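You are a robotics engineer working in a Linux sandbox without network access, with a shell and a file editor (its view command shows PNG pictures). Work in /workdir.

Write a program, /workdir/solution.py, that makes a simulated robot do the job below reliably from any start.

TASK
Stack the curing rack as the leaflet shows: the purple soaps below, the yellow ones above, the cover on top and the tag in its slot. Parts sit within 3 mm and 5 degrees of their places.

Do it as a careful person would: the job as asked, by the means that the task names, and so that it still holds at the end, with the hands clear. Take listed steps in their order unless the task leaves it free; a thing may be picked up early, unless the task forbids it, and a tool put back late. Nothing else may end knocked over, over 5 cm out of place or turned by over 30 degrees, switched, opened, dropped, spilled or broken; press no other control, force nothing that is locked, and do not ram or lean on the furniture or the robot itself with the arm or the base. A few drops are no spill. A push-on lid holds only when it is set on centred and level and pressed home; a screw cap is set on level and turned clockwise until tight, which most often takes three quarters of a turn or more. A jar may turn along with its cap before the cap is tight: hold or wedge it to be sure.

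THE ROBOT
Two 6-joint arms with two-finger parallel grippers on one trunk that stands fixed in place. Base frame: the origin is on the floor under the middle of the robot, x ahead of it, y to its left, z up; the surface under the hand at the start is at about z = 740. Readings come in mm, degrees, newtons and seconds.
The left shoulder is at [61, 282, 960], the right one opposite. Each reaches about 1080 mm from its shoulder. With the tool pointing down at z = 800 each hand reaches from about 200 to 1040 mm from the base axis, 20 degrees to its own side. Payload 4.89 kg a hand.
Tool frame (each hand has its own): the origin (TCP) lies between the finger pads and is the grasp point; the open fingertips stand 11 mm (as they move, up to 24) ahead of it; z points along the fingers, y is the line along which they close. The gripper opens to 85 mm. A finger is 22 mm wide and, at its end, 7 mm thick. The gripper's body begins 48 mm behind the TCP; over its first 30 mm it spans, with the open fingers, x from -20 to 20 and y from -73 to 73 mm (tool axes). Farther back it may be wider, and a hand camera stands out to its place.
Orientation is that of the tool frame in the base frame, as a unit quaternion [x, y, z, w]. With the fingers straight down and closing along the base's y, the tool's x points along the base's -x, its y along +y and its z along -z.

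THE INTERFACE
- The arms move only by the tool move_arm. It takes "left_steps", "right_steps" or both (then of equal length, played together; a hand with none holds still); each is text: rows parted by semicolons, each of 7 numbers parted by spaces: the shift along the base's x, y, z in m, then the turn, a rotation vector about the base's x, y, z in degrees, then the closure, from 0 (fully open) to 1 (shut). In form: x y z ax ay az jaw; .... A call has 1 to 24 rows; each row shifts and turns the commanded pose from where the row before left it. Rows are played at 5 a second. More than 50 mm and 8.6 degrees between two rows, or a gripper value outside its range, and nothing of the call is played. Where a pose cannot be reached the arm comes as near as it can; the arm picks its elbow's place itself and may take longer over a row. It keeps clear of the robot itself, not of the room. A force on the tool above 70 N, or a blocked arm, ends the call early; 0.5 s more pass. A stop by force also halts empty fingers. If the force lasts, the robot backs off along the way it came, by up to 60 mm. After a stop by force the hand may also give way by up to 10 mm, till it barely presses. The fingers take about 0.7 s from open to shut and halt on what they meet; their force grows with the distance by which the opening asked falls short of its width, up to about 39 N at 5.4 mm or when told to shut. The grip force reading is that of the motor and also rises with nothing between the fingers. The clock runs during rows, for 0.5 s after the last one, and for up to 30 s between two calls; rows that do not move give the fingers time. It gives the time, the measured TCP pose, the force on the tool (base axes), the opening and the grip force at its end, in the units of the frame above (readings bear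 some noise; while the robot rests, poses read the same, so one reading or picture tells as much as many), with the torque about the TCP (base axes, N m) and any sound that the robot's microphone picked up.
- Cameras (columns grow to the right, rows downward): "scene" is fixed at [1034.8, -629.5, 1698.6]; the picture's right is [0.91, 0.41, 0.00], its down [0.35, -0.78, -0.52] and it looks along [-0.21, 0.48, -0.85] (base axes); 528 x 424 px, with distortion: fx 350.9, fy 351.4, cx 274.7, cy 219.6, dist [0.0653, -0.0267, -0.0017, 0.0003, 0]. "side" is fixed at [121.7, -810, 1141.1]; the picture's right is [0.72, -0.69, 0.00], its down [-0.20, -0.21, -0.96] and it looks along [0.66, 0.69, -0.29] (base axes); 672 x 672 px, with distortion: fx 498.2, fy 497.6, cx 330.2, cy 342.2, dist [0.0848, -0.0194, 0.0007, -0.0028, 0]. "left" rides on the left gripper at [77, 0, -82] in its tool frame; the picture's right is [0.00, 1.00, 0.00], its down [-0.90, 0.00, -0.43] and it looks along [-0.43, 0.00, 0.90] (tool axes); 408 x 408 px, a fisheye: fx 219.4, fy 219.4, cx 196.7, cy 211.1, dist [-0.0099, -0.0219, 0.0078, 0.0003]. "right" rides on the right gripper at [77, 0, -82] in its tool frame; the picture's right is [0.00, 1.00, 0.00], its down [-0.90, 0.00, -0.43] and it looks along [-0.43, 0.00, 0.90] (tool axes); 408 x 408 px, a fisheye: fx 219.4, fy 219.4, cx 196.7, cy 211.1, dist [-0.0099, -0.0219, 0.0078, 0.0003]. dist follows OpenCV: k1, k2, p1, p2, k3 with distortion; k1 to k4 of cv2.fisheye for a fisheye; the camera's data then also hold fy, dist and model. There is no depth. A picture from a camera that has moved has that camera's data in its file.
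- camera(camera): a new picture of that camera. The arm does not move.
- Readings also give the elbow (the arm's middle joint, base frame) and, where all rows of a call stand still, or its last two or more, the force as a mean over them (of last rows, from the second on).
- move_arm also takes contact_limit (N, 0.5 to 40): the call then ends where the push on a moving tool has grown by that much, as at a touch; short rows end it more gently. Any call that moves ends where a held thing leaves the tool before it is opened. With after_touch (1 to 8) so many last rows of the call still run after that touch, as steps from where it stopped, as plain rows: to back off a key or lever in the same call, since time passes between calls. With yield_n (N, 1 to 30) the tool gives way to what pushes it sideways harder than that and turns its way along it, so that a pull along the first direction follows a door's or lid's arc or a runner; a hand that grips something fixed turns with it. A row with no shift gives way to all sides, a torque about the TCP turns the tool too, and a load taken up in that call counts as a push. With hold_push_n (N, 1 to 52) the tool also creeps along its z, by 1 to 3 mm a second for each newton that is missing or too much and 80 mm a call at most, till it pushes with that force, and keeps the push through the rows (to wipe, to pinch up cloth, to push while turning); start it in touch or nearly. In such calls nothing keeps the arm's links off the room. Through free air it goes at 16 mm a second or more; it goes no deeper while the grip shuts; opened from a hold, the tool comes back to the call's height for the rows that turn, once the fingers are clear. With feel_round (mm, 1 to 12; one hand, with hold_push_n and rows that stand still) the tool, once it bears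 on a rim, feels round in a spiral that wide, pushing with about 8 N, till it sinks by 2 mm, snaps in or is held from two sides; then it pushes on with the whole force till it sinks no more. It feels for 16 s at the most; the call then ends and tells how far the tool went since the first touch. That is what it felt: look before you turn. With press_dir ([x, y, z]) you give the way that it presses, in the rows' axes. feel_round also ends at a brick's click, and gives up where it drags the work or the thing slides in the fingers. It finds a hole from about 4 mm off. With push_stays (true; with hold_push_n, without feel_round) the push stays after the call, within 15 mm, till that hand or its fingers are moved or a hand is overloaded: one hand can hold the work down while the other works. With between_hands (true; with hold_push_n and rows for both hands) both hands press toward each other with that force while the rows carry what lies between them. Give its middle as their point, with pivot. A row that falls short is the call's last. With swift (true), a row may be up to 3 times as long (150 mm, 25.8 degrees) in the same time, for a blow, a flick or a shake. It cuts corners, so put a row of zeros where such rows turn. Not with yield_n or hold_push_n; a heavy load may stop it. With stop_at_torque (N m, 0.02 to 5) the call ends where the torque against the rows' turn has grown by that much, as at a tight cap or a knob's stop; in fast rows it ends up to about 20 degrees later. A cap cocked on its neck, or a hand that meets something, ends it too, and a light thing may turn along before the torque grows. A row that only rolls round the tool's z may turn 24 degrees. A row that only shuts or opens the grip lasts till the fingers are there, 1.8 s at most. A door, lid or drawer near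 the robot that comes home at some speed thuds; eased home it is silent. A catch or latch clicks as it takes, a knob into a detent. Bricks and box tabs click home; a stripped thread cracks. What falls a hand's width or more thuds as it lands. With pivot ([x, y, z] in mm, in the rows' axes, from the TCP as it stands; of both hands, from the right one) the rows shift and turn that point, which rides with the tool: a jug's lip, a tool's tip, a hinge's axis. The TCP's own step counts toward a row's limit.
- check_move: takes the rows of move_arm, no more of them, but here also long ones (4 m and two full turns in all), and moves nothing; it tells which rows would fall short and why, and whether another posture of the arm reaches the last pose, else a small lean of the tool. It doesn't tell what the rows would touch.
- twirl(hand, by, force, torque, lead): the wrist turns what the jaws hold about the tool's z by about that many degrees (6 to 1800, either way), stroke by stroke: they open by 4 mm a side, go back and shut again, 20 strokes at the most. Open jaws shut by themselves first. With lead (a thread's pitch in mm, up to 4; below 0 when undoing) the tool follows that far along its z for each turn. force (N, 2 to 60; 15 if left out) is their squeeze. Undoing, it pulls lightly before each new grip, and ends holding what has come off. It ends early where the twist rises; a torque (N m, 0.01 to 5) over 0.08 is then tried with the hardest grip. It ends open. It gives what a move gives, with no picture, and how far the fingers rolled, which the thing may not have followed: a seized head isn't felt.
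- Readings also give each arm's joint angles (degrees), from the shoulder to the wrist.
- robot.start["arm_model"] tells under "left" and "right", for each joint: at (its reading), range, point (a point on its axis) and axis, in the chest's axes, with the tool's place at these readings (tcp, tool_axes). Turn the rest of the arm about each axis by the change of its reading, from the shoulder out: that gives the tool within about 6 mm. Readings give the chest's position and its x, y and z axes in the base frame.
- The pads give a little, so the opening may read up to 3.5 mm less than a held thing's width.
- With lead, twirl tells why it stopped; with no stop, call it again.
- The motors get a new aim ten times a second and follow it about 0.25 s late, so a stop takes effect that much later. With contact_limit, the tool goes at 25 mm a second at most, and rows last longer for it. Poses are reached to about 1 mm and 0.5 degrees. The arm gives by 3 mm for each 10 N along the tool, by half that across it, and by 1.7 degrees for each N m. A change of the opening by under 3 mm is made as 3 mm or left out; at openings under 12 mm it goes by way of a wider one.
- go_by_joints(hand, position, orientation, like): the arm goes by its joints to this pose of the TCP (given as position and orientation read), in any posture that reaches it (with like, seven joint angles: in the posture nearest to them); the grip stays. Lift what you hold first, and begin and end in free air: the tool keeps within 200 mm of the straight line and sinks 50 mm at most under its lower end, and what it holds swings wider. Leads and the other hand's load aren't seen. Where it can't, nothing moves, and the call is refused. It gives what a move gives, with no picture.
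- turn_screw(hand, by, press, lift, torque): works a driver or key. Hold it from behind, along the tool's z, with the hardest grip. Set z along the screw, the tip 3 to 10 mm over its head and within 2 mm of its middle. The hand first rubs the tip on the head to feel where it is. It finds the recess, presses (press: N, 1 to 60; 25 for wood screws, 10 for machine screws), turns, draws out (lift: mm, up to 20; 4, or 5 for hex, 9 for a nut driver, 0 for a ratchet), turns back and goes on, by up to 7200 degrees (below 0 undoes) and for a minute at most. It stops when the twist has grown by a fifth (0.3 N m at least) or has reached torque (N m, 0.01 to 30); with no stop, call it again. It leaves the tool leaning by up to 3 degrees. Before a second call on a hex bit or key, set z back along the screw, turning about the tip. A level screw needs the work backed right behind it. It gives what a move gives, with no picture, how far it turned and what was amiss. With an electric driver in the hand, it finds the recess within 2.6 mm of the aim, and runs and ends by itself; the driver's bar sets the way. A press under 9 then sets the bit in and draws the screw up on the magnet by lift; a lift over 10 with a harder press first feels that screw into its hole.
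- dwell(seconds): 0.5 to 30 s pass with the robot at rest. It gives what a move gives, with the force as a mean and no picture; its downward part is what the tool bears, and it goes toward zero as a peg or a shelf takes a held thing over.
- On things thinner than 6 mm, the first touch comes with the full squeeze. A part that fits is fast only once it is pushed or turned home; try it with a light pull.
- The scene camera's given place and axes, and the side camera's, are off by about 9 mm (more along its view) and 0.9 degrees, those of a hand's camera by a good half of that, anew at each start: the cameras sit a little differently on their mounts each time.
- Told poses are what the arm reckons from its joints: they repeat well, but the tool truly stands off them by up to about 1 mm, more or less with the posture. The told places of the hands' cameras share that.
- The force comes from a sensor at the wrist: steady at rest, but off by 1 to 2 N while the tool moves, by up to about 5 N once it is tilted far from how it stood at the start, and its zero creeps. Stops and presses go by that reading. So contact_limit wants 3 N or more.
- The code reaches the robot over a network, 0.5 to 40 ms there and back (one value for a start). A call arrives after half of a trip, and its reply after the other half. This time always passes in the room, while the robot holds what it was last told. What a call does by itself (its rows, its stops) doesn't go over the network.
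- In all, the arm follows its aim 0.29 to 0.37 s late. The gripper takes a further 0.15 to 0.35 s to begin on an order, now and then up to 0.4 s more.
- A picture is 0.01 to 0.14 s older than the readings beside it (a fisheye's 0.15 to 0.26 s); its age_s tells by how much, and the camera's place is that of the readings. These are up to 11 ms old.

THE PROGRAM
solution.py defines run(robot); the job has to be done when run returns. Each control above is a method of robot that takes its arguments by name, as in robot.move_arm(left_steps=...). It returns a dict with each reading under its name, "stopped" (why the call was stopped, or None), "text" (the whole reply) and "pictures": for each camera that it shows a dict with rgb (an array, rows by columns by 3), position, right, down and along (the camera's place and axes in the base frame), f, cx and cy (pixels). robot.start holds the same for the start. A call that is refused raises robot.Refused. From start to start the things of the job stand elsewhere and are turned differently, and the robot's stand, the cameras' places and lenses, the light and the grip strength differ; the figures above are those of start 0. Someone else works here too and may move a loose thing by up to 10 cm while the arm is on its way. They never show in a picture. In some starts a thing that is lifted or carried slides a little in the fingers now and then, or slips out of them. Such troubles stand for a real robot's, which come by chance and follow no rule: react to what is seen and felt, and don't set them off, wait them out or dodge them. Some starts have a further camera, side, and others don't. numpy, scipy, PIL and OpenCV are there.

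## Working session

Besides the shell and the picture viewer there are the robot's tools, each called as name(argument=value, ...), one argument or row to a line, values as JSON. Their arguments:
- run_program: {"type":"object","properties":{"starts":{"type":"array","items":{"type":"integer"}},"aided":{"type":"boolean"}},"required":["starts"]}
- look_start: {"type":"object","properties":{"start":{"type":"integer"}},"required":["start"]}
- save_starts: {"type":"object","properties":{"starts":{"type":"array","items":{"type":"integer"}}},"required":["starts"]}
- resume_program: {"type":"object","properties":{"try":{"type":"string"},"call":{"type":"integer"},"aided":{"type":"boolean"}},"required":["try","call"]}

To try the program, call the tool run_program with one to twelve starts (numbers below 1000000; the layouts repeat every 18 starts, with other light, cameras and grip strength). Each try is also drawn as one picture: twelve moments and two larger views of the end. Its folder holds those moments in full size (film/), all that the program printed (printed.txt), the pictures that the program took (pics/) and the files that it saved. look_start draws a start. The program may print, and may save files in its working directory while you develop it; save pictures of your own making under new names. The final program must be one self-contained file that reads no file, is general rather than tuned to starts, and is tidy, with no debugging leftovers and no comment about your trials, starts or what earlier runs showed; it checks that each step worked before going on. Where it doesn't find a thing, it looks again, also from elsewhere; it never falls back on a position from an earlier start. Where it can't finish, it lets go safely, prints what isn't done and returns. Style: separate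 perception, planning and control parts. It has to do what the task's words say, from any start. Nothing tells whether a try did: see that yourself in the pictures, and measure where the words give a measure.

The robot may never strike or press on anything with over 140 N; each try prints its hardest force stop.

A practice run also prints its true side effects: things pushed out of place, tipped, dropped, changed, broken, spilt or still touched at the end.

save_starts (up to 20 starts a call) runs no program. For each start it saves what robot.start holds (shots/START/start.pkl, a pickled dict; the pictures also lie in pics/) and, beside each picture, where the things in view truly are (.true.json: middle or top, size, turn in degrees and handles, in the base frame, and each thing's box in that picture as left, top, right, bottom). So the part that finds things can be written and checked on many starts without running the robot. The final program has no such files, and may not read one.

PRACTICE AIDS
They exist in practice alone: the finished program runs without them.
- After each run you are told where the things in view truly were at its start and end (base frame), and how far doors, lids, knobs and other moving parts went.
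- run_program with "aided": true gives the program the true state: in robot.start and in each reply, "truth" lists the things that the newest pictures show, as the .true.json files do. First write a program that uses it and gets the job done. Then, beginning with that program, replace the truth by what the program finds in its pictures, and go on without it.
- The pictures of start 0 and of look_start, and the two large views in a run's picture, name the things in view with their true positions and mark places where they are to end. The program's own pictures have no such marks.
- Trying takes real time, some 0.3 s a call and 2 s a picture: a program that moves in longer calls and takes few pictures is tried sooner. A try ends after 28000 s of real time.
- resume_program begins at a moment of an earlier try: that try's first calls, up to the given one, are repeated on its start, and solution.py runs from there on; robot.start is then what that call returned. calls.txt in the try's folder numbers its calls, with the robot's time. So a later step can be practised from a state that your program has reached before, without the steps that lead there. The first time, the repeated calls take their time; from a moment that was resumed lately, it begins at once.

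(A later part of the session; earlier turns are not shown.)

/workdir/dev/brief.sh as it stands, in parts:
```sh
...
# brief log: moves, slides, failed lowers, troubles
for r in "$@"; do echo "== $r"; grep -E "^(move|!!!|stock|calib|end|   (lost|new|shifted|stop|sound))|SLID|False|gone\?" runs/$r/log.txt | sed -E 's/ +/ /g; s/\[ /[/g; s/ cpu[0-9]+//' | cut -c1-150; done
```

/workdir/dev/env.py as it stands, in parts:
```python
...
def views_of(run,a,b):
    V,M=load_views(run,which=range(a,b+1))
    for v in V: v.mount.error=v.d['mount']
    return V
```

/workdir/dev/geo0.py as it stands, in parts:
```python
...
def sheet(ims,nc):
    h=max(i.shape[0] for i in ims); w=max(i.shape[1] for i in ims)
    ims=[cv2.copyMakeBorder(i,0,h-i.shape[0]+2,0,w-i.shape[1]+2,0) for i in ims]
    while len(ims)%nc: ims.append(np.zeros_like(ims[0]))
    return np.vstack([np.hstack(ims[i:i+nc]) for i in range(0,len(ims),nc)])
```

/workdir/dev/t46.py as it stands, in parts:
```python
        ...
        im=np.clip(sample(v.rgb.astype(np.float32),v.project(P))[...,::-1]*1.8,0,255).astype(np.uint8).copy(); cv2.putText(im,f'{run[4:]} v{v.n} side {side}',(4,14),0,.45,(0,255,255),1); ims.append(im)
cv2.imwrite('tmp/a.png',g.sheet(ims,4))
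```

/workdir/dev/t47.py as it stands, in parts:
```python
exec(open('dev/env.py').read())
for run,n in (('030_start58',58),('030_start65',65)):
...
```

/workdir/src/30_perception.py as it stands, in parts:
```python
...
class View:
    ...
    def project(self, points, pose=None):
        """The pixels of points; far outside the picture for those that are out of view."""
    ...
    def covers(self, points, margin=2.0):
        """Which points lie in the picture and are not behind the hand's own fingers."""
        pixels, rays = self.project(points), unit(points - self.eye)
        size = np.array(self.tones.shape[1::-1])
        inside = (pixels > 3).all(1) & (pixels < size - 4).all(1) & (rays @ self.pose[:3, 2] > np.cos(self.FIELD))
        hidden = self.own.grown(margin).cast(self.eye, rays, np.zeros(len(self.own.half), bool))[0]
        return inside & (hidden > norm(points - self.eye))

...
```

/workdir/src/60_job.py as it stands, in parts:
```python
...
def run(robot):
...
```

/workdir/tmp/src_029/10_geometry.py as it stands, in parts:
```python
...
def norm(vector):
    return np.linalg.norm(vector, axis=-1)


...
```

run_program(
  starts=[56,63,64,66,58,61,50,53],
  aided=true,
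)

```text
start 56: the program ran to its end; ended at 1487 s after 563 calls; force stops 0; side effects: none; picture: runs/031_start56/film.png
truly, at the start (base frame, mm): curing rack base middle [588.0, 474.0, 766.0], turned -45.0 degrees; fresh lavender soap middle [436.0, 576.0, 778.0], turned -42.0 degrees; rack post middle [433.0, 454.0, 795.0], turned -45.0 degrees; fresh lavender soap middle [242.0, 603.0, 762.0], turned -174.0 degrees; rack post middle [395.0, 493.0, 795.0], turned -45.0 degrees; fresh lavender soap middle [411.0, 654.0, 762.0], turned -139.0 degrees; rack post middle [356.0, 532.0, 795.0], turned -45.0 degrees; fresh lavender soap middle [309.0, 762.0, 762.0], turned 156.0 degrees; rack post middle [317.0, 571.0, 795.0], turned -45.0 degrees; fresh lemongrass soap middle [689.0, 320.0, 778.0], turned -42.0 degrees; rack post middle [567.0, 319.0, 795.0], turned -45.0 degrees; fresh lemongrass soap middle [732.0, 278.0, 778.0], turned -47.0 degrees; rack post middle [606.0, 280.0, 795.0], turned -45.0 degrees; fresh lemongrass soap middle [701.0, 117.0, 761.0], turned -135.0 degrees; rack post middle [645.0, 241.0, 795.0], turned -45.0 degrees; fresh lemongrass soap middle [839.0, 221.0, 762.0], turned -139.0 degrees
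truly, at the end (base frame, mm): curing rack base middle [588.0, 474.0, 766.0], turned -45.0 degrees; fresh lavender soap middle [538.0, 525.0, 800.0], turned -45.0 degrees; rack post middle [433.0, 454.0, 795.0], turned -45.0 degrees; fresh lavender soap middle [628.0, 435.0, 799.0], turned -45.0 degrees; rack post middle [395.0, 493.0, 795.0], turned -45.0 degrees; fresh lavender soap middle [572.0, 492.0, 800.0], turned -45.0 degrees; rack post middle [356.0, 532.0, 795.0], turned -45.0 degrees; fresh lavender soap middle [597.0, 465.0, 803.0], turned -45.0 degrees; rack post middle [317.0, 571.0, 795.0], turned -45.0 degrees; fresh lemongrass soap middle [689.0, 320.0, 778.0], turned -42.0 degrees; rack post middle [567.0, 319.0, 795.0], turned -45.0 degrees; fresh lemongrass soap middle [732.0, 278.0, 778.0], turned -47.0 degrees; rack post middle [606.0, 280.0, 795.0], turned -45.0 degrees; fresh lemongrass soap middle [701.0, 117.0, 761.0], turned -135.0 degrees; rack post middle [645.0, 241.0, 795.0], turned -45.0 degrees; fresh lemongrass soap middle [839.0, 221.0, 762.0], turned -139.0 degrees
[46] Trouble: the tag slipped out of the fingers.
[95] Trouble: the tag slipped out of the fingers.
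[141] Trouble: the tag is not where it was.
[295] Trouble: the purple soap slipped out of the fingers.
[349] Trouble: no purple soap can be brought to its place.
[402] Trouble: no purple soap can be brought to its place.
[455] Trouble: no purple soap can be brought to its place.
[508] Trouble: no purple soap can be brought to its place.
[561] Trouble: no purple soap can be brought to its place.
[563] Not done: purple soap 1, lower post 1, lower post 2, lower post 3, lower post 4, tray, yellow soap 1, yellow soap 2, yellow soap 3, yellow soap 4, upper post 1, upper post 2, upper post 3, upper post 4, cover.

start 63: the program ran to its end; ended at 1072 s after 384 calls; force stops 0; side effects: none; picture: runs/031_start63/film.png
truly, at the start (base frame, mm): curing rack base middle [838.0, -28.0, 766.0], turned -90.0 degrees; fresh lavender soap middle [781.0, 260.0, 762.0], turned 176.0 degrees; rack post middle [714.0, 68.0, 795.0], turned -90.0 degrees; fresh lavender soap middle [753.0, 412.0, 760.0], turned 90.0 degrees; rack post middle [714.0, 123.0, 795.0], turned -90.0 degrees; fresh lavender soap middle [822.0, 405.0, 762.0], turned 90.0 degrees; rack post middle [715.0, 178.0, 795.0], turned -90.0 degrees; fresh lavender soap middle [804.0, 332.0, 778.0], turned -93.0 degrees; rack post middle [715.0, 233.0, 795.0], turned -90.0 degrees; fresh lemongrass soap middle [800.0, -208.0, 778.0], turned -87.0 degrees; rack post middle [713.0, -122.0, 795.0], turned -90.0 degrees; fresh lemongrass soap middle [800.0, -268.0, 778.0], turned -92.0 degrees; rack post middle [712.0, -177.0, 795.0], turned -90.0 degrees; fresh lemongrass soap middle [745.0, -446.0, 762.0], turned -95.0 degrees; rack post middle [712.0, -232.0, 795.0], turned -90.0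 degrees; fresh lemongrass soap middle [728.0, -358.0, 762.0], turned 176.0 degrees
truly, at the end (base frame, mm): curing rack base middle [838.0, -28.0, 766.0], turned -90.0 degrees; fresh lavender soap middle [781.0, 260.0, 762.0], turned 176.0 degrees; rack post middle [714.0, 68.0, 795.0], turned -90.0 degrees; fresh lavender soap middle [753.0, 412.0, 760.0], turned 90.0 degrees; rack post middle [714.0, 123.0, 795.0], turned -90.0 degrees; fresh lavender soap middle [822.0, 405.0, 762.0], turned 90.0 degrees; rack post middle [715.0, 178.0, 795.0], turned -90.0 degrees; fresh lavender soap middle [804.0, 332.0, 778.0], turned -93.0 degrees; rack post middle [715.0, 233.0, 795.0], turned -90.0 degrees; fresh lemongrass soap middle [800.0, -208.0, 778.0], turned -87.0 degrees; rack post middle [713.0, -122.0, 795.0], turned -90.0 degrees; fresh lemongrass soap middle [800.0, -268.0, 778.0], turned -92.0 degrees; rack post middle [712.0, -177.0, 795.0], turned -90.0 degrees; fresh lemongrass soap middle [745.0, -446.0, 762.0], turned -95.0 degrees; rack post middle [712.0, -232.0, 795.0], turned -90.0 degrees; fresh lemongrass soap middle [728.0, -358.0, 762.0], turned 176.0 degrees
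[73] Trouble: the tag slipped out of the fingers.
[135] Trouble: no tag can be brought to its place.
[197] Trouble: no tag can be brought to its place.
[259] Trouble: no tag can be brought to its place.
[321] Trouble: no tag can be brought to its place.
[383] Trouble: no tag can be brought to its place.
[384] Trouble: the right arm was stopped on its way: it fell short.
[384] Not done: tag, purple soap 1, purple soap 2, purple soap 3, purple soap 4, lower post 1, lower post 2, lower post 3, lower post 4, tray, yellow soap 1, yellow soap 2, yellow soap 3, yellow soap 4, upper post 1, upper post 2, upper post 3, upper post 4, cover.

start 64: the program ran to its end; ended at 1046 s after 384 calls; force stops 0; side effects: none; picture: runs/031_start64/film.png
truly, at the start (base frame, mm): curing rack base middle [804.0, 35.0, 766.0], turned -90.0 degrees; fresh lavender soap middle [652.0, 393.0, 762.0], turned -166.0 degrees; rack post middle [680.0, 130.0, 795.0], turned -90.0 degrees; fresh lavender soap middle [794.0, 254.0, 762.0], turned -178.0 degrees; rack post middle [680.0, 185.0, 795.0], turned -90.0 degrees; fresh lavender soap middle [768.0, 335.0, 778.0], turned -89.0 degrees; rack post middle [680.0, 240.0, 795.0], turned -90.0 degrees; fresh lavender soap middle [792.0, 429.0, 762.0], turned 99.0 degrees; rack post middle [680.0, 295.0, 795.0], turned -90.0 degrees; fresh lemongrass soap middle [768.0, -145.0, 778.0], turned -87.0 degrees; rack post middle [680.0, -60.0, 795.0], turned -90.0 degrees; fresh lemongrass soap middle [734.0, -231.0, 762.0], turned -178.0 degrees; rack post middle [680.0, -115.0, 795.0], turned -90.0 degrees; fresh lemongrass soap middle [666.0, -343.0, 762.0], turned 175.0 degrees; rack post middle [680.0, -170.0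, 795.0], turned -90.0 degrees; fresh lemongrass soap middle [768.0, -376.0, 762.0], turned -86.0 degrees
truly, at the end (base frame, mm): curing rack base middle [804.0, 35.0, 766.0], turned -90.0 degrees; fresh lavender soap middle [652.0, 393.0, 762.0], turned -166.0 degrees; rack post middle [680.0, 130.0, 795.0], turned -90.0 degrees; fresh lavender soap middle [794.0, 254.0, 762.0], turned -178.0 degrees; rack post middle [680.0, 185.0, 795.0], turned -90.0 degrees; fresh lavender soap middle [768.0, 335.0, 778.0], turned -89.0 degrees; rack post middle [680.0, 240.0, 795.0], turned -90.0 degrees; fresh lavender soap middle [792.0, 429.0, 762.0], turned 99.0 degrees; rack post middle [680.0, 295.0, 795.0], turned -90.0 degrees; fresh lemongrass soap middle [768.0, -145.0, 778.0], turned -87.0 degrees; rack post middle [680.0, -60.0, 795.0], turned -90.0 degrees; fresh lemongrass soap middle [734.0, -231.0, 762.0], turned -178.0 degrees; rack post middle [680.0, -115.0, 795.0], turned -90.0 degrees; fresh lemongrass soap middle [666.0, -343.0, 762.0], turned 175.0 degrees; rack post middle [680.0, -170.0, 795.0], turned -90.0 degrees; fresh lemongrass soap middle [768.0, -376.0, 762.0], turned -86.0 degrees
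[70] Trouble: the tag slipped out of the fingers.
[134] Trouble: no tag can be brought to its place.
[196] Trouble: no tag can be brought to its place.
[258] Trouble: no tag can be brought to its place.
[320] Trouble: no tag can be brought to its place.
[382] Trouble: no tag can be brought to its place.
[384] Not done: tag, purple soap 1, purple soap 2, purple soap 3, purple soap 4, lower post 1, lower post 2, lower post 3, lower post 4, tray, yellow soap 1, yellow soap 2, yellow soap 3, yellow soap 4, upper post 1, upper post 2, upper post 3, upper post 4, cover.

start 66: the program ran to its end; ended at 1044 s after 388 calls; force stops 0; side effects: none; picture: runs/031_start66/film.png
truly, at the start (base frame, mm): curing rack base middle [804.0, -50.0, 766.0], turned -91.0 degrees; fresh lavender soap middle [779.0, 173.0, 762.0], turned 176.0 degrees; rack post middle [680.0, 46.0, 795.0], turned -91.0 degrees; fresh lavender soap middle [638.0, 306.0, 761.0], turned 179.0 degrees; rack post middle [681.0, 101.0, 795.0], turned -91.0 degrees; fresh lavender soap middle [771.0, 250.0, 778.0], turned -90.0 degrees; rack post middle [682.0, 156.0, 795.0], turned -91.0 degrees; fresh lavender soap middle [780.0, 333.0, 762.0], turned 176.0 degrees; rack post middle [682.0, 211.0, 795.0], turned -91.0 degrees; fresh lemongrass soap middle [765.0, -230.0, 778.0], turned -88.0 degrees; rack post middle [678.0, -144.0, 795.0], turned -91.0 degrees; fresh lemongrass soap middle [665.0, -442.0, 762.0], turned -174.0 degrees; rack post middle [678.0, -199.0, 795.0], turned -91.0 degrees; fresh lemongrass soap middle [703.0, -357.0, 762.0], turned 176.0 degrees; rack post middle [677.0, -254.0, 795.0], turned -91.0 degrees; fresh lemongrass soap middle [776.0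, -473.0, 762.0], turned -82.0 degrees
truly, at the end (base frame, mm): curing rack base middle [804.0, -50.0, 766.0], turned -91.0 degrees; fresh lavender soap middle [779.0, 173.0, 762.0], turned 176.0 degrees; rack post middle [680.0, 46.0, 795.0], turned -91.0 degrees; fresh lavender soap middle [638.0, 306.0, 761.0], turned 179.0 degrees; rack post middle [681.0, 101.0, 795.0], turned -91.0 degrees; fresh lavender soap middle [771.0, 250.0, 778.0], turned -90.0 degrees; rack post middle [682.0, 156.0, 795.0], turned -91.0 degrees; fresh lavender soap middle [780.0, 333.0, 762.0], turned 176.0 degrees; rack post middle [682.0, 211.0, 795.0], turned -91.0 degrees; fresh lemongrass soap middle [765.0, -230.0, 778.0], turned -88.0 degrees; rack post middle [678.0, -144.0, 795.0], turned -91.0 degrees; fresh lemongrass soap middle [665.0, -442.0, 762.0], turned -174.0 degrees; rack post middle [678.0, -199.0, 795.0], turned -91.0 degrees; fresh lemongrass soap middle [703.0, -357.0, 762.0], turned 176.0 degrees; rack post middle [677.0, -254.0, 795.0], turned -91.0 degrees; fresh lemongrass soap middle [776.0, -473.0, 762.0], turned -82.0 degrees
[71] Trouble: the tag slipped out of the fingers.
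[134] Trouble: no tag can be brought to its place.
[197] Trouble: no tag can be brought to its place.
[260] Trouble: no tag can be brought to its place.
[323] Trouble: no tag can be brought to its place.
[386] Trouble: no tag can be brought to its place.
[388] Not done: tag, purple soap 1, purple soap 2, purple soap 3, purple soap 4, lower post 1, lower post 2, lower post 3, lower post 4, tray, yellow soap 1, yellow soap 2, yellow soap 3, yellow soap 4, upper post 1, upper post 2, upper post 3, upper post 4, cover.

start 58: the program ran to its end; ended at 2000 s after 738 calls; force stops 0; side effects: wj rack deck on the floor; picture: runs/031_start58/film.png
truly, at the start (base frame, mm): curing rack base middle [738.0, -21.0, 766.0], turned -82.0 degrees; fresh lavender soap middle [594.0, 353.0, 762.0], turned 177.0 degrees; rack post middle [630.0, 80.0, 795.0], turned -90.0 degrees; fresh lavender soap middle [718.0, 225.0, 778.0], turned -92.0 degrees; rack post middle [630.0, 135.0, 795.0], turned -90.0 degrees; fresh lavender soap middle [718.0, 285.0, 778.0], turned -89.0 degrees; rack post middle [630.0, 190.0, 795.0], turned -90.0 degrees; fresh lavender soap middle [718.0, 345.0, 778.0], turned -93.0 degrees; rack post middle [630.0, 245.0, 795.0], turned -90.0 degrees; fresh lemongrass soap middle [718.0, -195.0, 778.0], turned -87.0 degrees; rack post middle [630.0, -110.0, 795.0], turned -90.0 degrees; fresh lemongrass soap middle [719.0, -242.0, 762.0], turned 170.0 degrees; rack post middle [630.0, -165.0, 795.0], turned -90.0 degrees; fresh lemongrass soap middle [718.0, -315.0, 778.0], turned -89.0 degrees; rack post middle [630.0, -220.0, 795.0], turned -90.0 degrees; fresh lemongrass soap middle [667.0, -407.0, 762.0], turned -72.0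 degrees
truly, at the end (base frame, mm): curing rack base middle [738.0, -21.0, 766.0], turned -82.0 degrees; fresh lavender soap middle [749.0, -93.0, 800.0], turned 98.0 degrees; rack post middle [669.0, 88.0, 818.0], turned -76.0 degrees; fresh lavender soap middle [729.0, 51.0, 800.0], turned -82.0 degrees; rack post middle [776.0, 103.0, 818.0], turned -66.0 degrees; fresh lavender soap middle [743.0, -45.0, 800.0], turned -81.0 degrees; rack post middle [630.0, 190.0, 795.0], turned -90.0 degrees; fresh lavender soap middle [735.0, 3.0, 800.0], turned -82.0 degrees; rack post middle [630.0, 245.0, 795.0], turned -90.0 degrees; fresh lemongrass soap middle [718.0, -195.0, 778.0], turned -87.0 degrees; rack post middle [654.0, -33.0, 759.0], turned -3.0 degrees; fresh lemongrass soap middle [719.0, -242.0, 762.0], turned -152.0 degrees; rack post middle [703.0, -145.0, 818.0], turned -97.0 degrees; fresh lemongrass soap middle [718.0, -315.0, 778.0], turned -89.0 degrees; rack post middle [809.0, -131.0, 818.0], turned -115.0 degrees; fresh lemongrass soap middle [667.0, -407.0, 762.0], turned -74.0 degrees
[70] Trouble: the tag slipped out of the fingers.
[306] Trouble: the post slipped out of the fingers.
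[374] Trouble: the tray slipped out of the fingers.
[444] Trouble: the tray is not where it was.
[513] Trouble: the tray is not where it was.
[594] Trouble: the right hand was stopped: stopped in row 3 (right hand): the force on the tool changed by as much as was asked; the commanded pose now lies on the row's line, as far along as the tool got.
[670] Trouble: no tray can be brought to its place.
[736] Trouble: no tray can be brought to its place.
[738] Not done: tray, yellow soap 1, yellow soap 2, yellow soap 3, yellow soap 4, upper post 1, upper post 2, upper post 3, upper post 4, cover.

start 61: the program ran to its end; ended at 1732 s after 654 calls; force stops 0; side effects: none; picture: runs/031_start61/film.png
truly, at the start (base frame, mm): curing rack base middle [754.0, 35.0, 766.0], turned -90.0 degrees; fresh lavender soap middle [721.0, 197.0, 778.0], turned -99.0 degrees; rack post middle [630.0, 130.0, 795.0], turned -90.0 degrees; fresh lavender soap middle [715.0, 262.0, 762.0], turned -174.0 degrees; rack post middle [630.0, 185.0, 795.0], turned -90.0 degrees; fresh lavender soap middle [718.0, 335.0, 778.0], turned -89.0 degrees; rack post middle [630.0, 240.0, 795.0], turned -90.0 degrees; fresh lavender soap middle [743.0, 438.0, 762.0], turned 102.0 degrees; rack post middle [630.0, 295.0, 795.0], turned -90.0 degrees; fresh lemongrass soap middle [677.0, -327.0, 762.0], turned -174.0 degrees; rack post middle [630.0, -60.0, 795.0], turned -90.0 degrees; fresh lemongrass soap middle [701.0, -185.0, 762.0], turned -174.0 degrees; rack post middle [630.0, -115.0, 795.0], turned -90.0 degrees; fresh lemongrass soap middle [585.0, -314.0, 761.0], turned -180.0 degrees; rack post middle [630.0, -170.0, 795.0], turned -90.0 degrees; fresh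 lemongrass soap middle [729.0, -399.0, 761.0], turned -90.0 degrees
truly, at the end (base frame, mm): curing rack base middle [758.0, 35.0, 766.0], turned -90.0 degrees; fresh lavender soap middle [759.0, 60.0, 800.0], turned -90.0 degrees; rack post middle [630.0, 130.0, 795.0], turned -90.0 degrees; fresh lavender soap middle [760.0, 11.0, 800.0], turned 90.0 degrees; rack post middle [630.0, 185.0, 795.0], turned -90.0 degrees; fresh lavender soap middle [759.0, 108.0, 800.0], turned -90.0 degrees; rack post middle [630.0, 240.0, 795.0], turned -90.0 degrees; fresh lavender soap middle [760.0, -36.0, 800.0], turned -90.0 degrees; rack post middle [630.0, 295.0, 795.0], turned -90.0 degrees; fresh lemongrass soap middle [677.0, -327.0, 762.0], turned -173.0 degrees; rack post middle [630.0, -60.0, 795.0], turned -90.0 degrees; fresh lemongrass soap middle [701.0, -185.0, 762.0], turned -173.0 degrees; rack post middle [630.0, -115.0, 795.0], turned -90.0 degrees; fresh lemongrass soap middle [585.0, -314.0, 761.0], turned -180.0 degrees; rack post middle [630.0, -170.0, 795.0], turned -90.0 degrees; fresh lemongrass soap middle [729.0, -399.0, 761.0], turned -90.0 degrees
[69] Trouble: the tag slipped out of the fingers.
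[113] Trouble: the fingers closed to 0.0 mm on the tag.
[255] Trouble: the purple soap slipped out of the fingers.
[352] Trouble: no purple soap can be brought to its place.
[413] Trouble: no purple soap can be brought to its place.
[473] Trouble: no purple soap can be brought to its place.
[533] Trouble: no purple soap can be brought to its place.
[593] Trouble: no purple soap can be brought to its place.
[653] Trouble: no purple soap can be brought to its place.
[654] Not done: purple soap 2, lower post 1, lower post 2, lower post 3, lower post 4, tray, yellow soap 1, yellow soap 2, yellow soap 3, yellow soap 4, upper post 1, upper post 2, upper post 3, upper post 4, cover.

start 50: the program ran to its end; ended at 1471 s after 586 calls; force stops 0; side effects: none; picture: runs/031_start50/film.png
truly, at the start (base frame, mm): curing rack base middle [761.0, -17.0, 766.0], turned -90.0 degrees; fresh lavender soap middle [725.0, 164.0, 778.0], turned -87.0 degrees; rack post middle [637.0, 79.0, 795.0], turned -90.0 degrees; fresh lavender soap middle [725.0, 224.0, 778.0], turned -92.0 degrees; rack post middle [637.0, 134.0, 795.0], turned -90.0 degrees; fresh lavender soap middle [725.0, 284.0, 778.0], turned -89.0 degrees; rack post middle [637.0, 189.0, 795.0], turned -90.0 degrees; fresh lavender soap middle [726.0, 344.0, 778.0], turned -93.0 degrees; rack post middle [637.0, 244.0, 795.0], turned -90.0 degrees; fresh lemongrass soap middle [689.0, -454.0, 761.0], turned -90.0 degrees; rack post middle [636.0, -111.0, 795.0], turned -90.0 degrees; fresh lemongrass soap middle [718.0, -203.0, 762.0], turned -177.0 degrees; rack post middle [636.0, -166.0, 795.0], turned -90.0 degrees; fresh lemongrass soap middle [723.0, -316.0, 778.0], turned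 -89.0 degrees; rack post middle [636.0, -221.0, 795.0], turned -90.0 degrees; fresh lemongrass soap middle [627.0, -356.0, 762.0], turned 156.0 degrees
truly, at the end (base frame, mm): curing rack base middle [761.0, -17.0, 766.0], turned -90.0 degrees; fresh lavender soap middle [761.0, 56.0, 800.0], turned -90.0 degrees; rack post middle [637.0, 79.0, 795.0], turned -90.0 degrees; fresh lavender soap middle [761.0, -41.0, 800.0], turned -90.0 degrees; rack post middle [637.0, 134.0, 795.0], turned -90.0 degrees; fresh lavender soap middle [761.0, 8.0, 800.0], turned -90.0 degrees; rack post middle [637.0, 189.0, 795.0], turned -90.0 degrees; fresh lavender soap middle [746.0, 98.0, 812.0], turned -95.0 degrees; rack post middle [637.0, 244.0, 795.0], turned -90.0 degrees; fresh lemongrass soap middle [689.0, -454.0, 761.0], turned -90.0 degrees; rack post middle [636.0, -111.0, 795.0], turned -90.0 degrees; fresh lemongrass soap middle [718.0, -203.0, 762.0], turned -177.0 degrees; rack post middle [636.0, -166.0, 795.0], turned -90.0 degrees; fresh lemongrass soap middle [723.0, -316.0, 778.0], turned -89.0 degrees; rack post middle [636.0, -221.0, 795.0], turned -90.0 degrees; fresh lemongrass soap middle [627.0, -356.0, 762.0], turned 156.0 degrees
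[67] Trouble: the tag slipped out of the fingers.
[112] Trouble: the tag slipped out of the fingers.
[284] Trouble: the purple soap slipped out of the fingers.
[345] Trouble: no purple soap can be brought to its place.
[405] Trouble: no purple soap can be brought to its place.
[465] Trouble: no purple soap can be brought to its place.
[525] Trouble: no purple soap can be brought to its place.
[585] Trouble: no purple soap can be brought to its place.
[586] Not done: purple soap 1, lower post 1, lower post 2, lower post 3, lower post 4, tray, yellow soap 1, yellow soap 2, yellow soap 3, yellow soap 4, upper post 1, upper post 2, upper post 3, upper post 4, cover.

start 53: the program ran to its end; ended at 2336 s after 876 calls; force stops 0; side effects: none; picture: runs/031_start53/film.png
truly, at the start (base frame, mm): curing rack base middle [754.0, -65.0, 766.0], turned -90.0 degrees; fresh lavender soap middle [581.0, 49.0, 760.0], turned -180.0 degrees; rack post middle [630.0, 30.0, 795.0], turned -90.0 degrees; fresh lavender soap middle [618.0, 304.0, 762.0], turned -177.0 degrees; rack post middle [630.0, 85.0, 795.0], turned -90.0 degrees; fresh lavender soap middle [718.0, 235.0, 778.0], turned -89.0 degrees; rack post middle [630.0, 140.0, 795.0], turned -90.0 degrees; fresh lavender soap middle [706.0, 330.0, 762.0], turned 122.0 degrees; rack post middle [630.0, 195.0, 795.0], turned -90.0 degrees; fresh lemongrass soap middle [736.0, -500.0, 761.0], turned -90.0 degrees; rack post middle [630.0, -160.0, 795.0], turned -90.0 degrees; fresh lemongrass soap middle [718.0, -305.0, 778.0], turned -92.0 degrees; rack post middle [630.0, -215.0, 795.0], turned -90.0 degrees; fresh lemongrass soap middle [726.0, -362.0, 762.0], turned -176.0 degrees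; rack post middle [630.0, -270.0, 795.0], turned -90.0 degrees; fresh lemongrass soap middle [619.0, -421.0, 762.0], turned 177.0 degrees
truly, at the end (base frame, mm): curing rack base middle [753.0, -65.0, 766.0], turned -90.0 degrees; fresh lavender soap middle [754.0, -41.0, 800.0], turned -90.0 degrees; rack post middle [695.0, 43.0, 821.0], turned -100.0 degrees; fresh lavender soap middle [754.0, -89.0, 800.0], turned 90.0 degrees; rack post middle [877.0, 180.0, 759.0], turned -4.0 degrees; fresh lavender soap middle [754.0, 7.0, 800.0], turned -90.0 degrees; rack post middle [631.0, 141.0, 795.0], turned -77.0 degrees; fresh lavender soap middle [756.0, -137.0, 800.0], turned 90.0 degrees; rack post middle [638.0, 192.0, 796.0], turned -90.0 degrees; fresh lemongrass soap middle [736.0, -500.0, 761.0], turned -90.0 degrees; rack post middle [678.0, -134.0, 771.0], turned -160.0 degrees; fresh lemongrass soap middle [718.0, -305.0, 778.0], turned -92.0 degrees; rack post middle [865.0, -266.0, 783.0], turned 64.0 degrees; fresh lemongrass soap middle [726.0, -362.0, 762.0], turned -176.0 degrees; rack post middle [700.0, -183.0, 818.0], turned -104.0 degrees; fresh lemongrass soap middle [619.0, -421.0, 762.0], turned 177.0 degrees
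[70] Trouble: the tag slipped out of the fingers.
[271] Trouble: the purple soap slipped out of the fingers.
[424] Trouble: the tray slipped out of the fingers.
[517] Trouble: the left hand was stopped: stopped in row 5 (left hand): the force on the tool changed by as much as was asked; the commanded pose now lies on the row's line, as far along as the tool got.
[618] Trouble: the right hand was stopped: stopped in row 5 (right hand): the force on the tool changed by as much as was asked; the commanded pose now lies on the row's line, as far along as the tool got.
[699] Trouble: the base is not where it was.
[782] Trouble: the left hand was stopped: stopped in row 4 (left hand): the force on the tool changed by as much as was asked; the commanded pose now lies on the row's line, as far along as the tool got.
[865] Trouble: the left hand was stopped: stopped in row 4 (left hand): the force on the tool changed by as much as was asked; the commanded pose now lies on the row's line, as far along as the tool got.
[876] Not done: lower post 1, tray, yellow soap 1, yellow soap 2, yellow soap 3, yellow soap 4, upper post 1, upper post 2, upper post 3, upper post 4, cover.
```

```bash
cd /workdir; for r in 56 63 64 66 58 61 50 53; do echo == $r; grep -E "^(DROP|!!!|stock|   (lost|new|shifted))|^move.* tag " runs/031_start$r/log.txt | sed -E 's/ +/ /g; s/\[ /[/g; s/ cpu[0-9]+//' | cut -c1-130 | awk '/can be brought/{c++} c<1' ; done
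```

```text
== 56
stock [37] v0-16 lacking {} stands 9
move [37] t189 tag [496. 382. 769.] tag left 2.0 [-0. -0. -1.] [-0. -0. -1.]
!!! [46] Trouble: the tag slipped out of the fingers.
stock [77] v19-32 lacking {} stands 9
 new tag [509. 395. 750.] [-1. -0. 0.]
move [77] t303 tag [509. 395. 750.] None left 75.0 [-0.41 -0.4 -0.82] [0.58 0.58 -0.57]
move [83] t325 tag [510. 396. 750.] None left 75.0 [-0.38 -0.43 -0.82] [0.58 0.58 -0.57]
DROP tag from [509. 396. 870.] row 10 of 64
!!! [95] Trouble: the tag slipped out of the fingers.
stock [119] v37-47 lacking {} stands 9
 new tag [506. 403. 750.] [-1. -0. 0.]
move [119] t441 tag [506. 403. 750.] None left 75.0 [-0.4 -0.41 -0.82] [0.58 0.58 -0.57]
move [138] t509 tag [496. 382. 769.] tag left 2.0 [-0.18 0.18 -0.97] [-0.18 0.18 -0.97]
!!! [141] Trouble: the tag is not where it was.
stock [171] v52-65 lacking {} stands 9
 lost tag [496. 382. 769.]
 new tag [475. 361. 750.] [-1. 0. -0.]
move [171] t581 tag [475. 361. 750.] tag left 75.0 [-0.5 -0.5 -0.71] [0.5 0.5 -0.71]
move [175] t600 tag [474. 359. 750.] tag left 75.0 [-0.46 -0.54 -0.71] [0.5 0.5 -0.71]
DROP purple soap from [640. 421. 907.] row 75 of 82
!!! [295] Trouble: the purple soap slipped out of the fingers.
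stock [320] v92-102 lacking {'purple soap': 1} stands 9
stock [349] v103-116 lacking {'purple soap': 1} stands 9
== 63
stock [59] v0-23 lacking {} stands 9
move [59] t316 tag [708. -27. 769.] tag left 2.0 [-0. -0. -1.] [-0. 0. -1.]
DROP tag from [762. -28. 817.] row 4 of 9
!!! [73] Trouble: the tag slipped out of the fingers.
stock [106] v26-39 lacking {'tag': 1} stands 9
 shifted yellow soap [801. -209. 776.] [0.9 2.1 1.9]
stock [135] v40-51 lacking {'tag': 1} stands 9
== 64
stock [58] v0-23 lacking {} stands 9
move [58] t306 tag [675. 34. 769.] tag right 2.0 [-0. 0. -1.] [-0. 0. -1.]
DROP tag from [745. 35. 824.] row 6 of 9
!!! [70] Trouble: the tag slipped out of the fingers.
stock [105] v26-39 lacking {'tag': 1} stands 9
stock [134] v40-51 lacking {'tag': 1} stands 9
== 66
stock [58] v0-23 lacking {} stands 9
move [58] t310 tag [674. -49. 769.] tag left 2.0 [-0. -0. -1.] [-0. -0. -1.]
DROP tag from [738. -51. 822.] row 5 of 9
!!! [71] Trouble: the tag slipped out of the fingers.
stock [105] v26-39 lacking {'tag': 1} stands 9
stock [134] v40-51 lacking {} stands 10
 new tag [751. -38. 769.] [0. -0. 1.]
== 58
stock [57] v0-23 lacking {} stands 9
move [57] t298 tag [625. -16. 769.] tag left 2.0 [-0. -0. -1.] [-0. 0. -1.]
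DROP tag from [626. -16. 813.] row 2 of 17
!!! [70] Trouble: the tag slipped out of the fingers.
stock [103] v26-39 lacking {} stands 9
 new tag [625. -15. 769.] [-0. 0. 1.]
move [103] t441 tag [625. -15. 769.] tag right 2.0 [-0. 0. -1.] [-0. 0. -1.]
!!! [306] Trouble: the post slipped out of the fingers.
stock [336] v85-96 lacking {} stands 9
 new post [631. -111. 795.] [0. 0. 1.]
DROP tray from [647. 26. 939.] row 37 of 55
!!! [374] Trouble: the tray slipped out of the fingers.
stock [407] v106-119 lacking {'tray': 1, 'post': 1} stands 9
 lost post [631. -111. 795.]
stock [435] v120-131 lacking {} stands 9
 new tray [562. 7. 749.] [0. -0. 1.]
 new post [654. -34. 759.] [-1. -0. -0.]
!!! [444] Trouble: the tray is not where it was.
stock [477] v135-148 lacking {'tray': 1} stands 9
 lost tray [562. 7. 749.]
stock [505] v149-160 lacking {} stands 9
 new tray [562. 7. 749.] [0. -0. 1.]
!!! [513] Trouble: the tray is not where it was.
stock [547] v164-177 lacking {'tray': 1} stands 9
 lost tray [562. 7. 749.]
stock [575] v178-189 lacking {} stands 9
 new tray [562. 7. 749.] [0. -0. 1.]
!!! [594] Trouble: the right hand was stopped: stopped in row 3 (right hand): the force on the tool changed by as much as was aske
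stock [637] v196-209 lacking {'tray': 1} stands 9
 lost tray [565. 6. 749.]
stock [665] v210-221 lacking {'tray': 1} stands 9
== 61
stock [57] v0-23 lacking {} stands 9
move [57] t299 tag [624. 35. 769.] tag right 2.0 [-0. 0. -1.] [-0. -0. -1.]
DROP tag from [659. 35. 811.] row 3 of 9
!!! [69] Trouble: the tag slipped out of the fingers.
stock [104] v26-39 lacking {} stands 10
 new tag [683. 34. 769.] [0. -0. 1.]
move [104] t445 tag [683. 34. 769.] tag left 75.0 [0.57 0.01 -0.82] [0.57 -0. -0.82]
!!! [113] Trouble: the fingers closed to 0.0 mm on the tag.
stock [141] v42-53 lacking {} stands 10
 shifted base [754. 35. 749.] [4.4 0.9 -0.5]
 lost tag [683. 35. 769.]
 new tag [667. 42. 750.] [-1. 0. -0.]
move [141] t539 tag [667. 42. 750.] None left 75.0 [-0. 0. -1.] [-0. -0. -1.]
move [160] t603 tag [896. 105. 750.] tag left 75.0 [0.36 0.61 -0.71] [0.71 -0. -0.71]
DROP purple soap from [759. 11. 877.] row 74 of 77
!!! [255] Trouble: the purple soap slipped out of the fingers.
stock [287] v77-90 lacking {'purple soap': 1} stands 10
stock [315] v91-102 lacking {'purple soap': 1} stands 10
== 50
stock [57] v0-23 lacking {} stands 9
move [57] t312 tag [631. -16. 769.] tag left 2.0 [-0. 0. -1.] [-0. -0. -1.]
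!!! [67] Trouble: the tag slipped out of the fingers.
stock [100] v26-39 lacking {} stands 9
 new tag [630. -15. 769.] [-0. -0. 1.]
move [100] t427 tag [630. -15. 769.] tag right 2.0 [-0. -0. -1.] [0. -0. -1.]
DROP tag from [683. -15. 816.] row 4 of 9
!!! [112] Trouble: the tag slipped out of the fingers.
stock [143] v42-53 lacking {} stands 10
 new tag [686. -16. 769.] [0. 0. 1.]
move [143] t527 tag [686. -16. 769.] tag right 75.0 [0.57 -0.01 -0.82] [0.57 -0. -0.82]
DROP purple soap from [745. 103. 877.] row 22 of 42
!!! [284] Trouble: the purple soap slipped out of the fingers.
stock [317] v78-91 lacking {'purple soap': 1} stands 10
stock [345] v92-103 lacking {'purple soap': 1} stands 10
== 53
stock [57] v0-23 lacking {} stands 9
move [57] t289 tag [625. -64. 769.] tag left 2.0 [-0. 0. -1.] [-0. 0. -1.]
DROP tag from [642. -65. 804.] row 2 of 9
!!! [70] Trouble: the tag slipped out of the fingers.
stock [103] v26-39 lacking {} stands 9
 new tag [652. -66. 750.] [-1. 0. 0.]
move [103] t435 tag [652. -66. 750.] None right 75.0 [-0.57 0.01 -0.82] [0.82 -0.01 -0.57]
move [122] t495 tag [625. -64. 769.] tag right 2.0 [-0. 0. -1.] [0. -0. -1.]
DROP purple soap from [629. 300. 904.] row 10 of 76
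!!! [271] Trouble: the purple soap slipped out of the fingers.
stock [298] v67-78 lacking {} stands 9
 new purple soap [624. 299. 762.] [0. 1. 0.]
DROP tray from [725. 112. 884.] row 34 of 56
!!! [424] Trouble: the tray slipped out of the fingers.
stock [457] v108-121 lacking {'tray': 1, 'post': 3} stands 9
 lost post [630. 196. 795.]
 lost post [809. 54. 818.]
 lost post [700. -181. 818.]
 lost post [808. -182. 818.]
 new post [878. 182. 759.] [-1. -0. 0.]
stock [485] v122-133 lacking {'tray': 1, 'post': 3} stands 9
!!! [517] Trouble: the left hand was stopped: stopped in row 5 (left hand): the force on the tool changed by as much as was asked;
stock [558] v143-156 lacking {'tray': 1, 'post': 3} stands 9
stock [586] v157-168 lacking {'tray': 1, 'post': 3} stands 9
!!! [618] Trouble: the right hand was stopped: stopped in row 5 (right hand): the force on the tool changed by as much as was aske
stock [659] v178-191 lacking {'tray': 1, 'post': 3} stands 9
stock [687] v192-203 lacking {'tray': 1, 'post': 3} stands 9
!!! [699] Trouble: the base is not where it was.
stock [741] v208-221 lacking {'tray': 1, 'post': 3} stands 9
stock [769] v222-233 lacking {'tray': 1, 'post': 3} stands 9
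!!! [782] Trouble: the left hand was stopped: stopped in row 4 (left hand): the force on the tool changed by as much as was asked;
stock [823] v238-251 lacking {'tray': 1, 'post': 3} stands 9
stock [851] v252-263 lacking {'tray': 1, 'post': 3} stands 9
!!! [865] Trouble: the left hand was stopped: stopped in row 4 (left hand): the force on the tool changed by as much as was asked;
!!! [876] Not done: lower post 1, tray, yellow soap 1, yellow soap 2, yellow soap 3, yellow soap 4, upper post 1, upper post 2, up
```

```bash
cd /workdir; cat > dev/best.py <<'E'
# best.py scale radius  run:a:b:x,y,z[:k] ... : the k views of a..b that show a point best
exec(open('dev/env.py').read())
sc=float(sys.argv[1]); r=int(sys.argv[2]); ims=[]
for a in sys.argv[3:]:
    run,n0,n1,P,*k=a.split(':'); P=np.array(P.split(','),float); V=[v for v in views_of(run,int(n0),int(n1)) if v.covers(P[None],8)[0]]
    V.sort(key=lambda v:norm(v.project(P[None])[0]-(200,160))+norm(v.eye-P)/3)
    for v in V[:int(k[0]) if k else 1]:
        g_=min(2.5,130/np.median(v.rgb.max(2)))
        im=cv2.resize(np.clip(v.rgb[...,::-1]*g_,0,255).astype(np.uint8),None,fx=sc,fy=sc,interpolation=cv2.INTER_CUBIC)
        c=(v.project(P[None])[0]*sc).astype(int); R=int(r*sc); im=cv2.copyMakeBorder(im,R,R,R,R,0)[c[1]:c[1]+2*R,c[0]:c[0]+2*R].copy()
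        cv2.putText(im,f'{run[9:]} v{v.n}',(4,14),0,.5,(0,255,255),1); ims.append(im)
cv2.imwrite('tmp/a.png',g.sheet(ims,min(len(ims),max(1,1400//ims[0].shape[1]))))
E
python3 dev/best.py 2.3 75 031_start63:26:51:780,-28,770 031_start64:26:51:750,35,770 031_start66:26:51:745,-45,770 031_start61:26:39:680,35,770 031_start50:42:53:685,-16,770 031_start56:92:116:620,440,800 031_start61:77:102:759,11,800 031_start50:78:103:746,98,800 031_start58:106:131:600,7,790:2 031_start53:108:133:700,80,800:2
```

```text
(no output)
```

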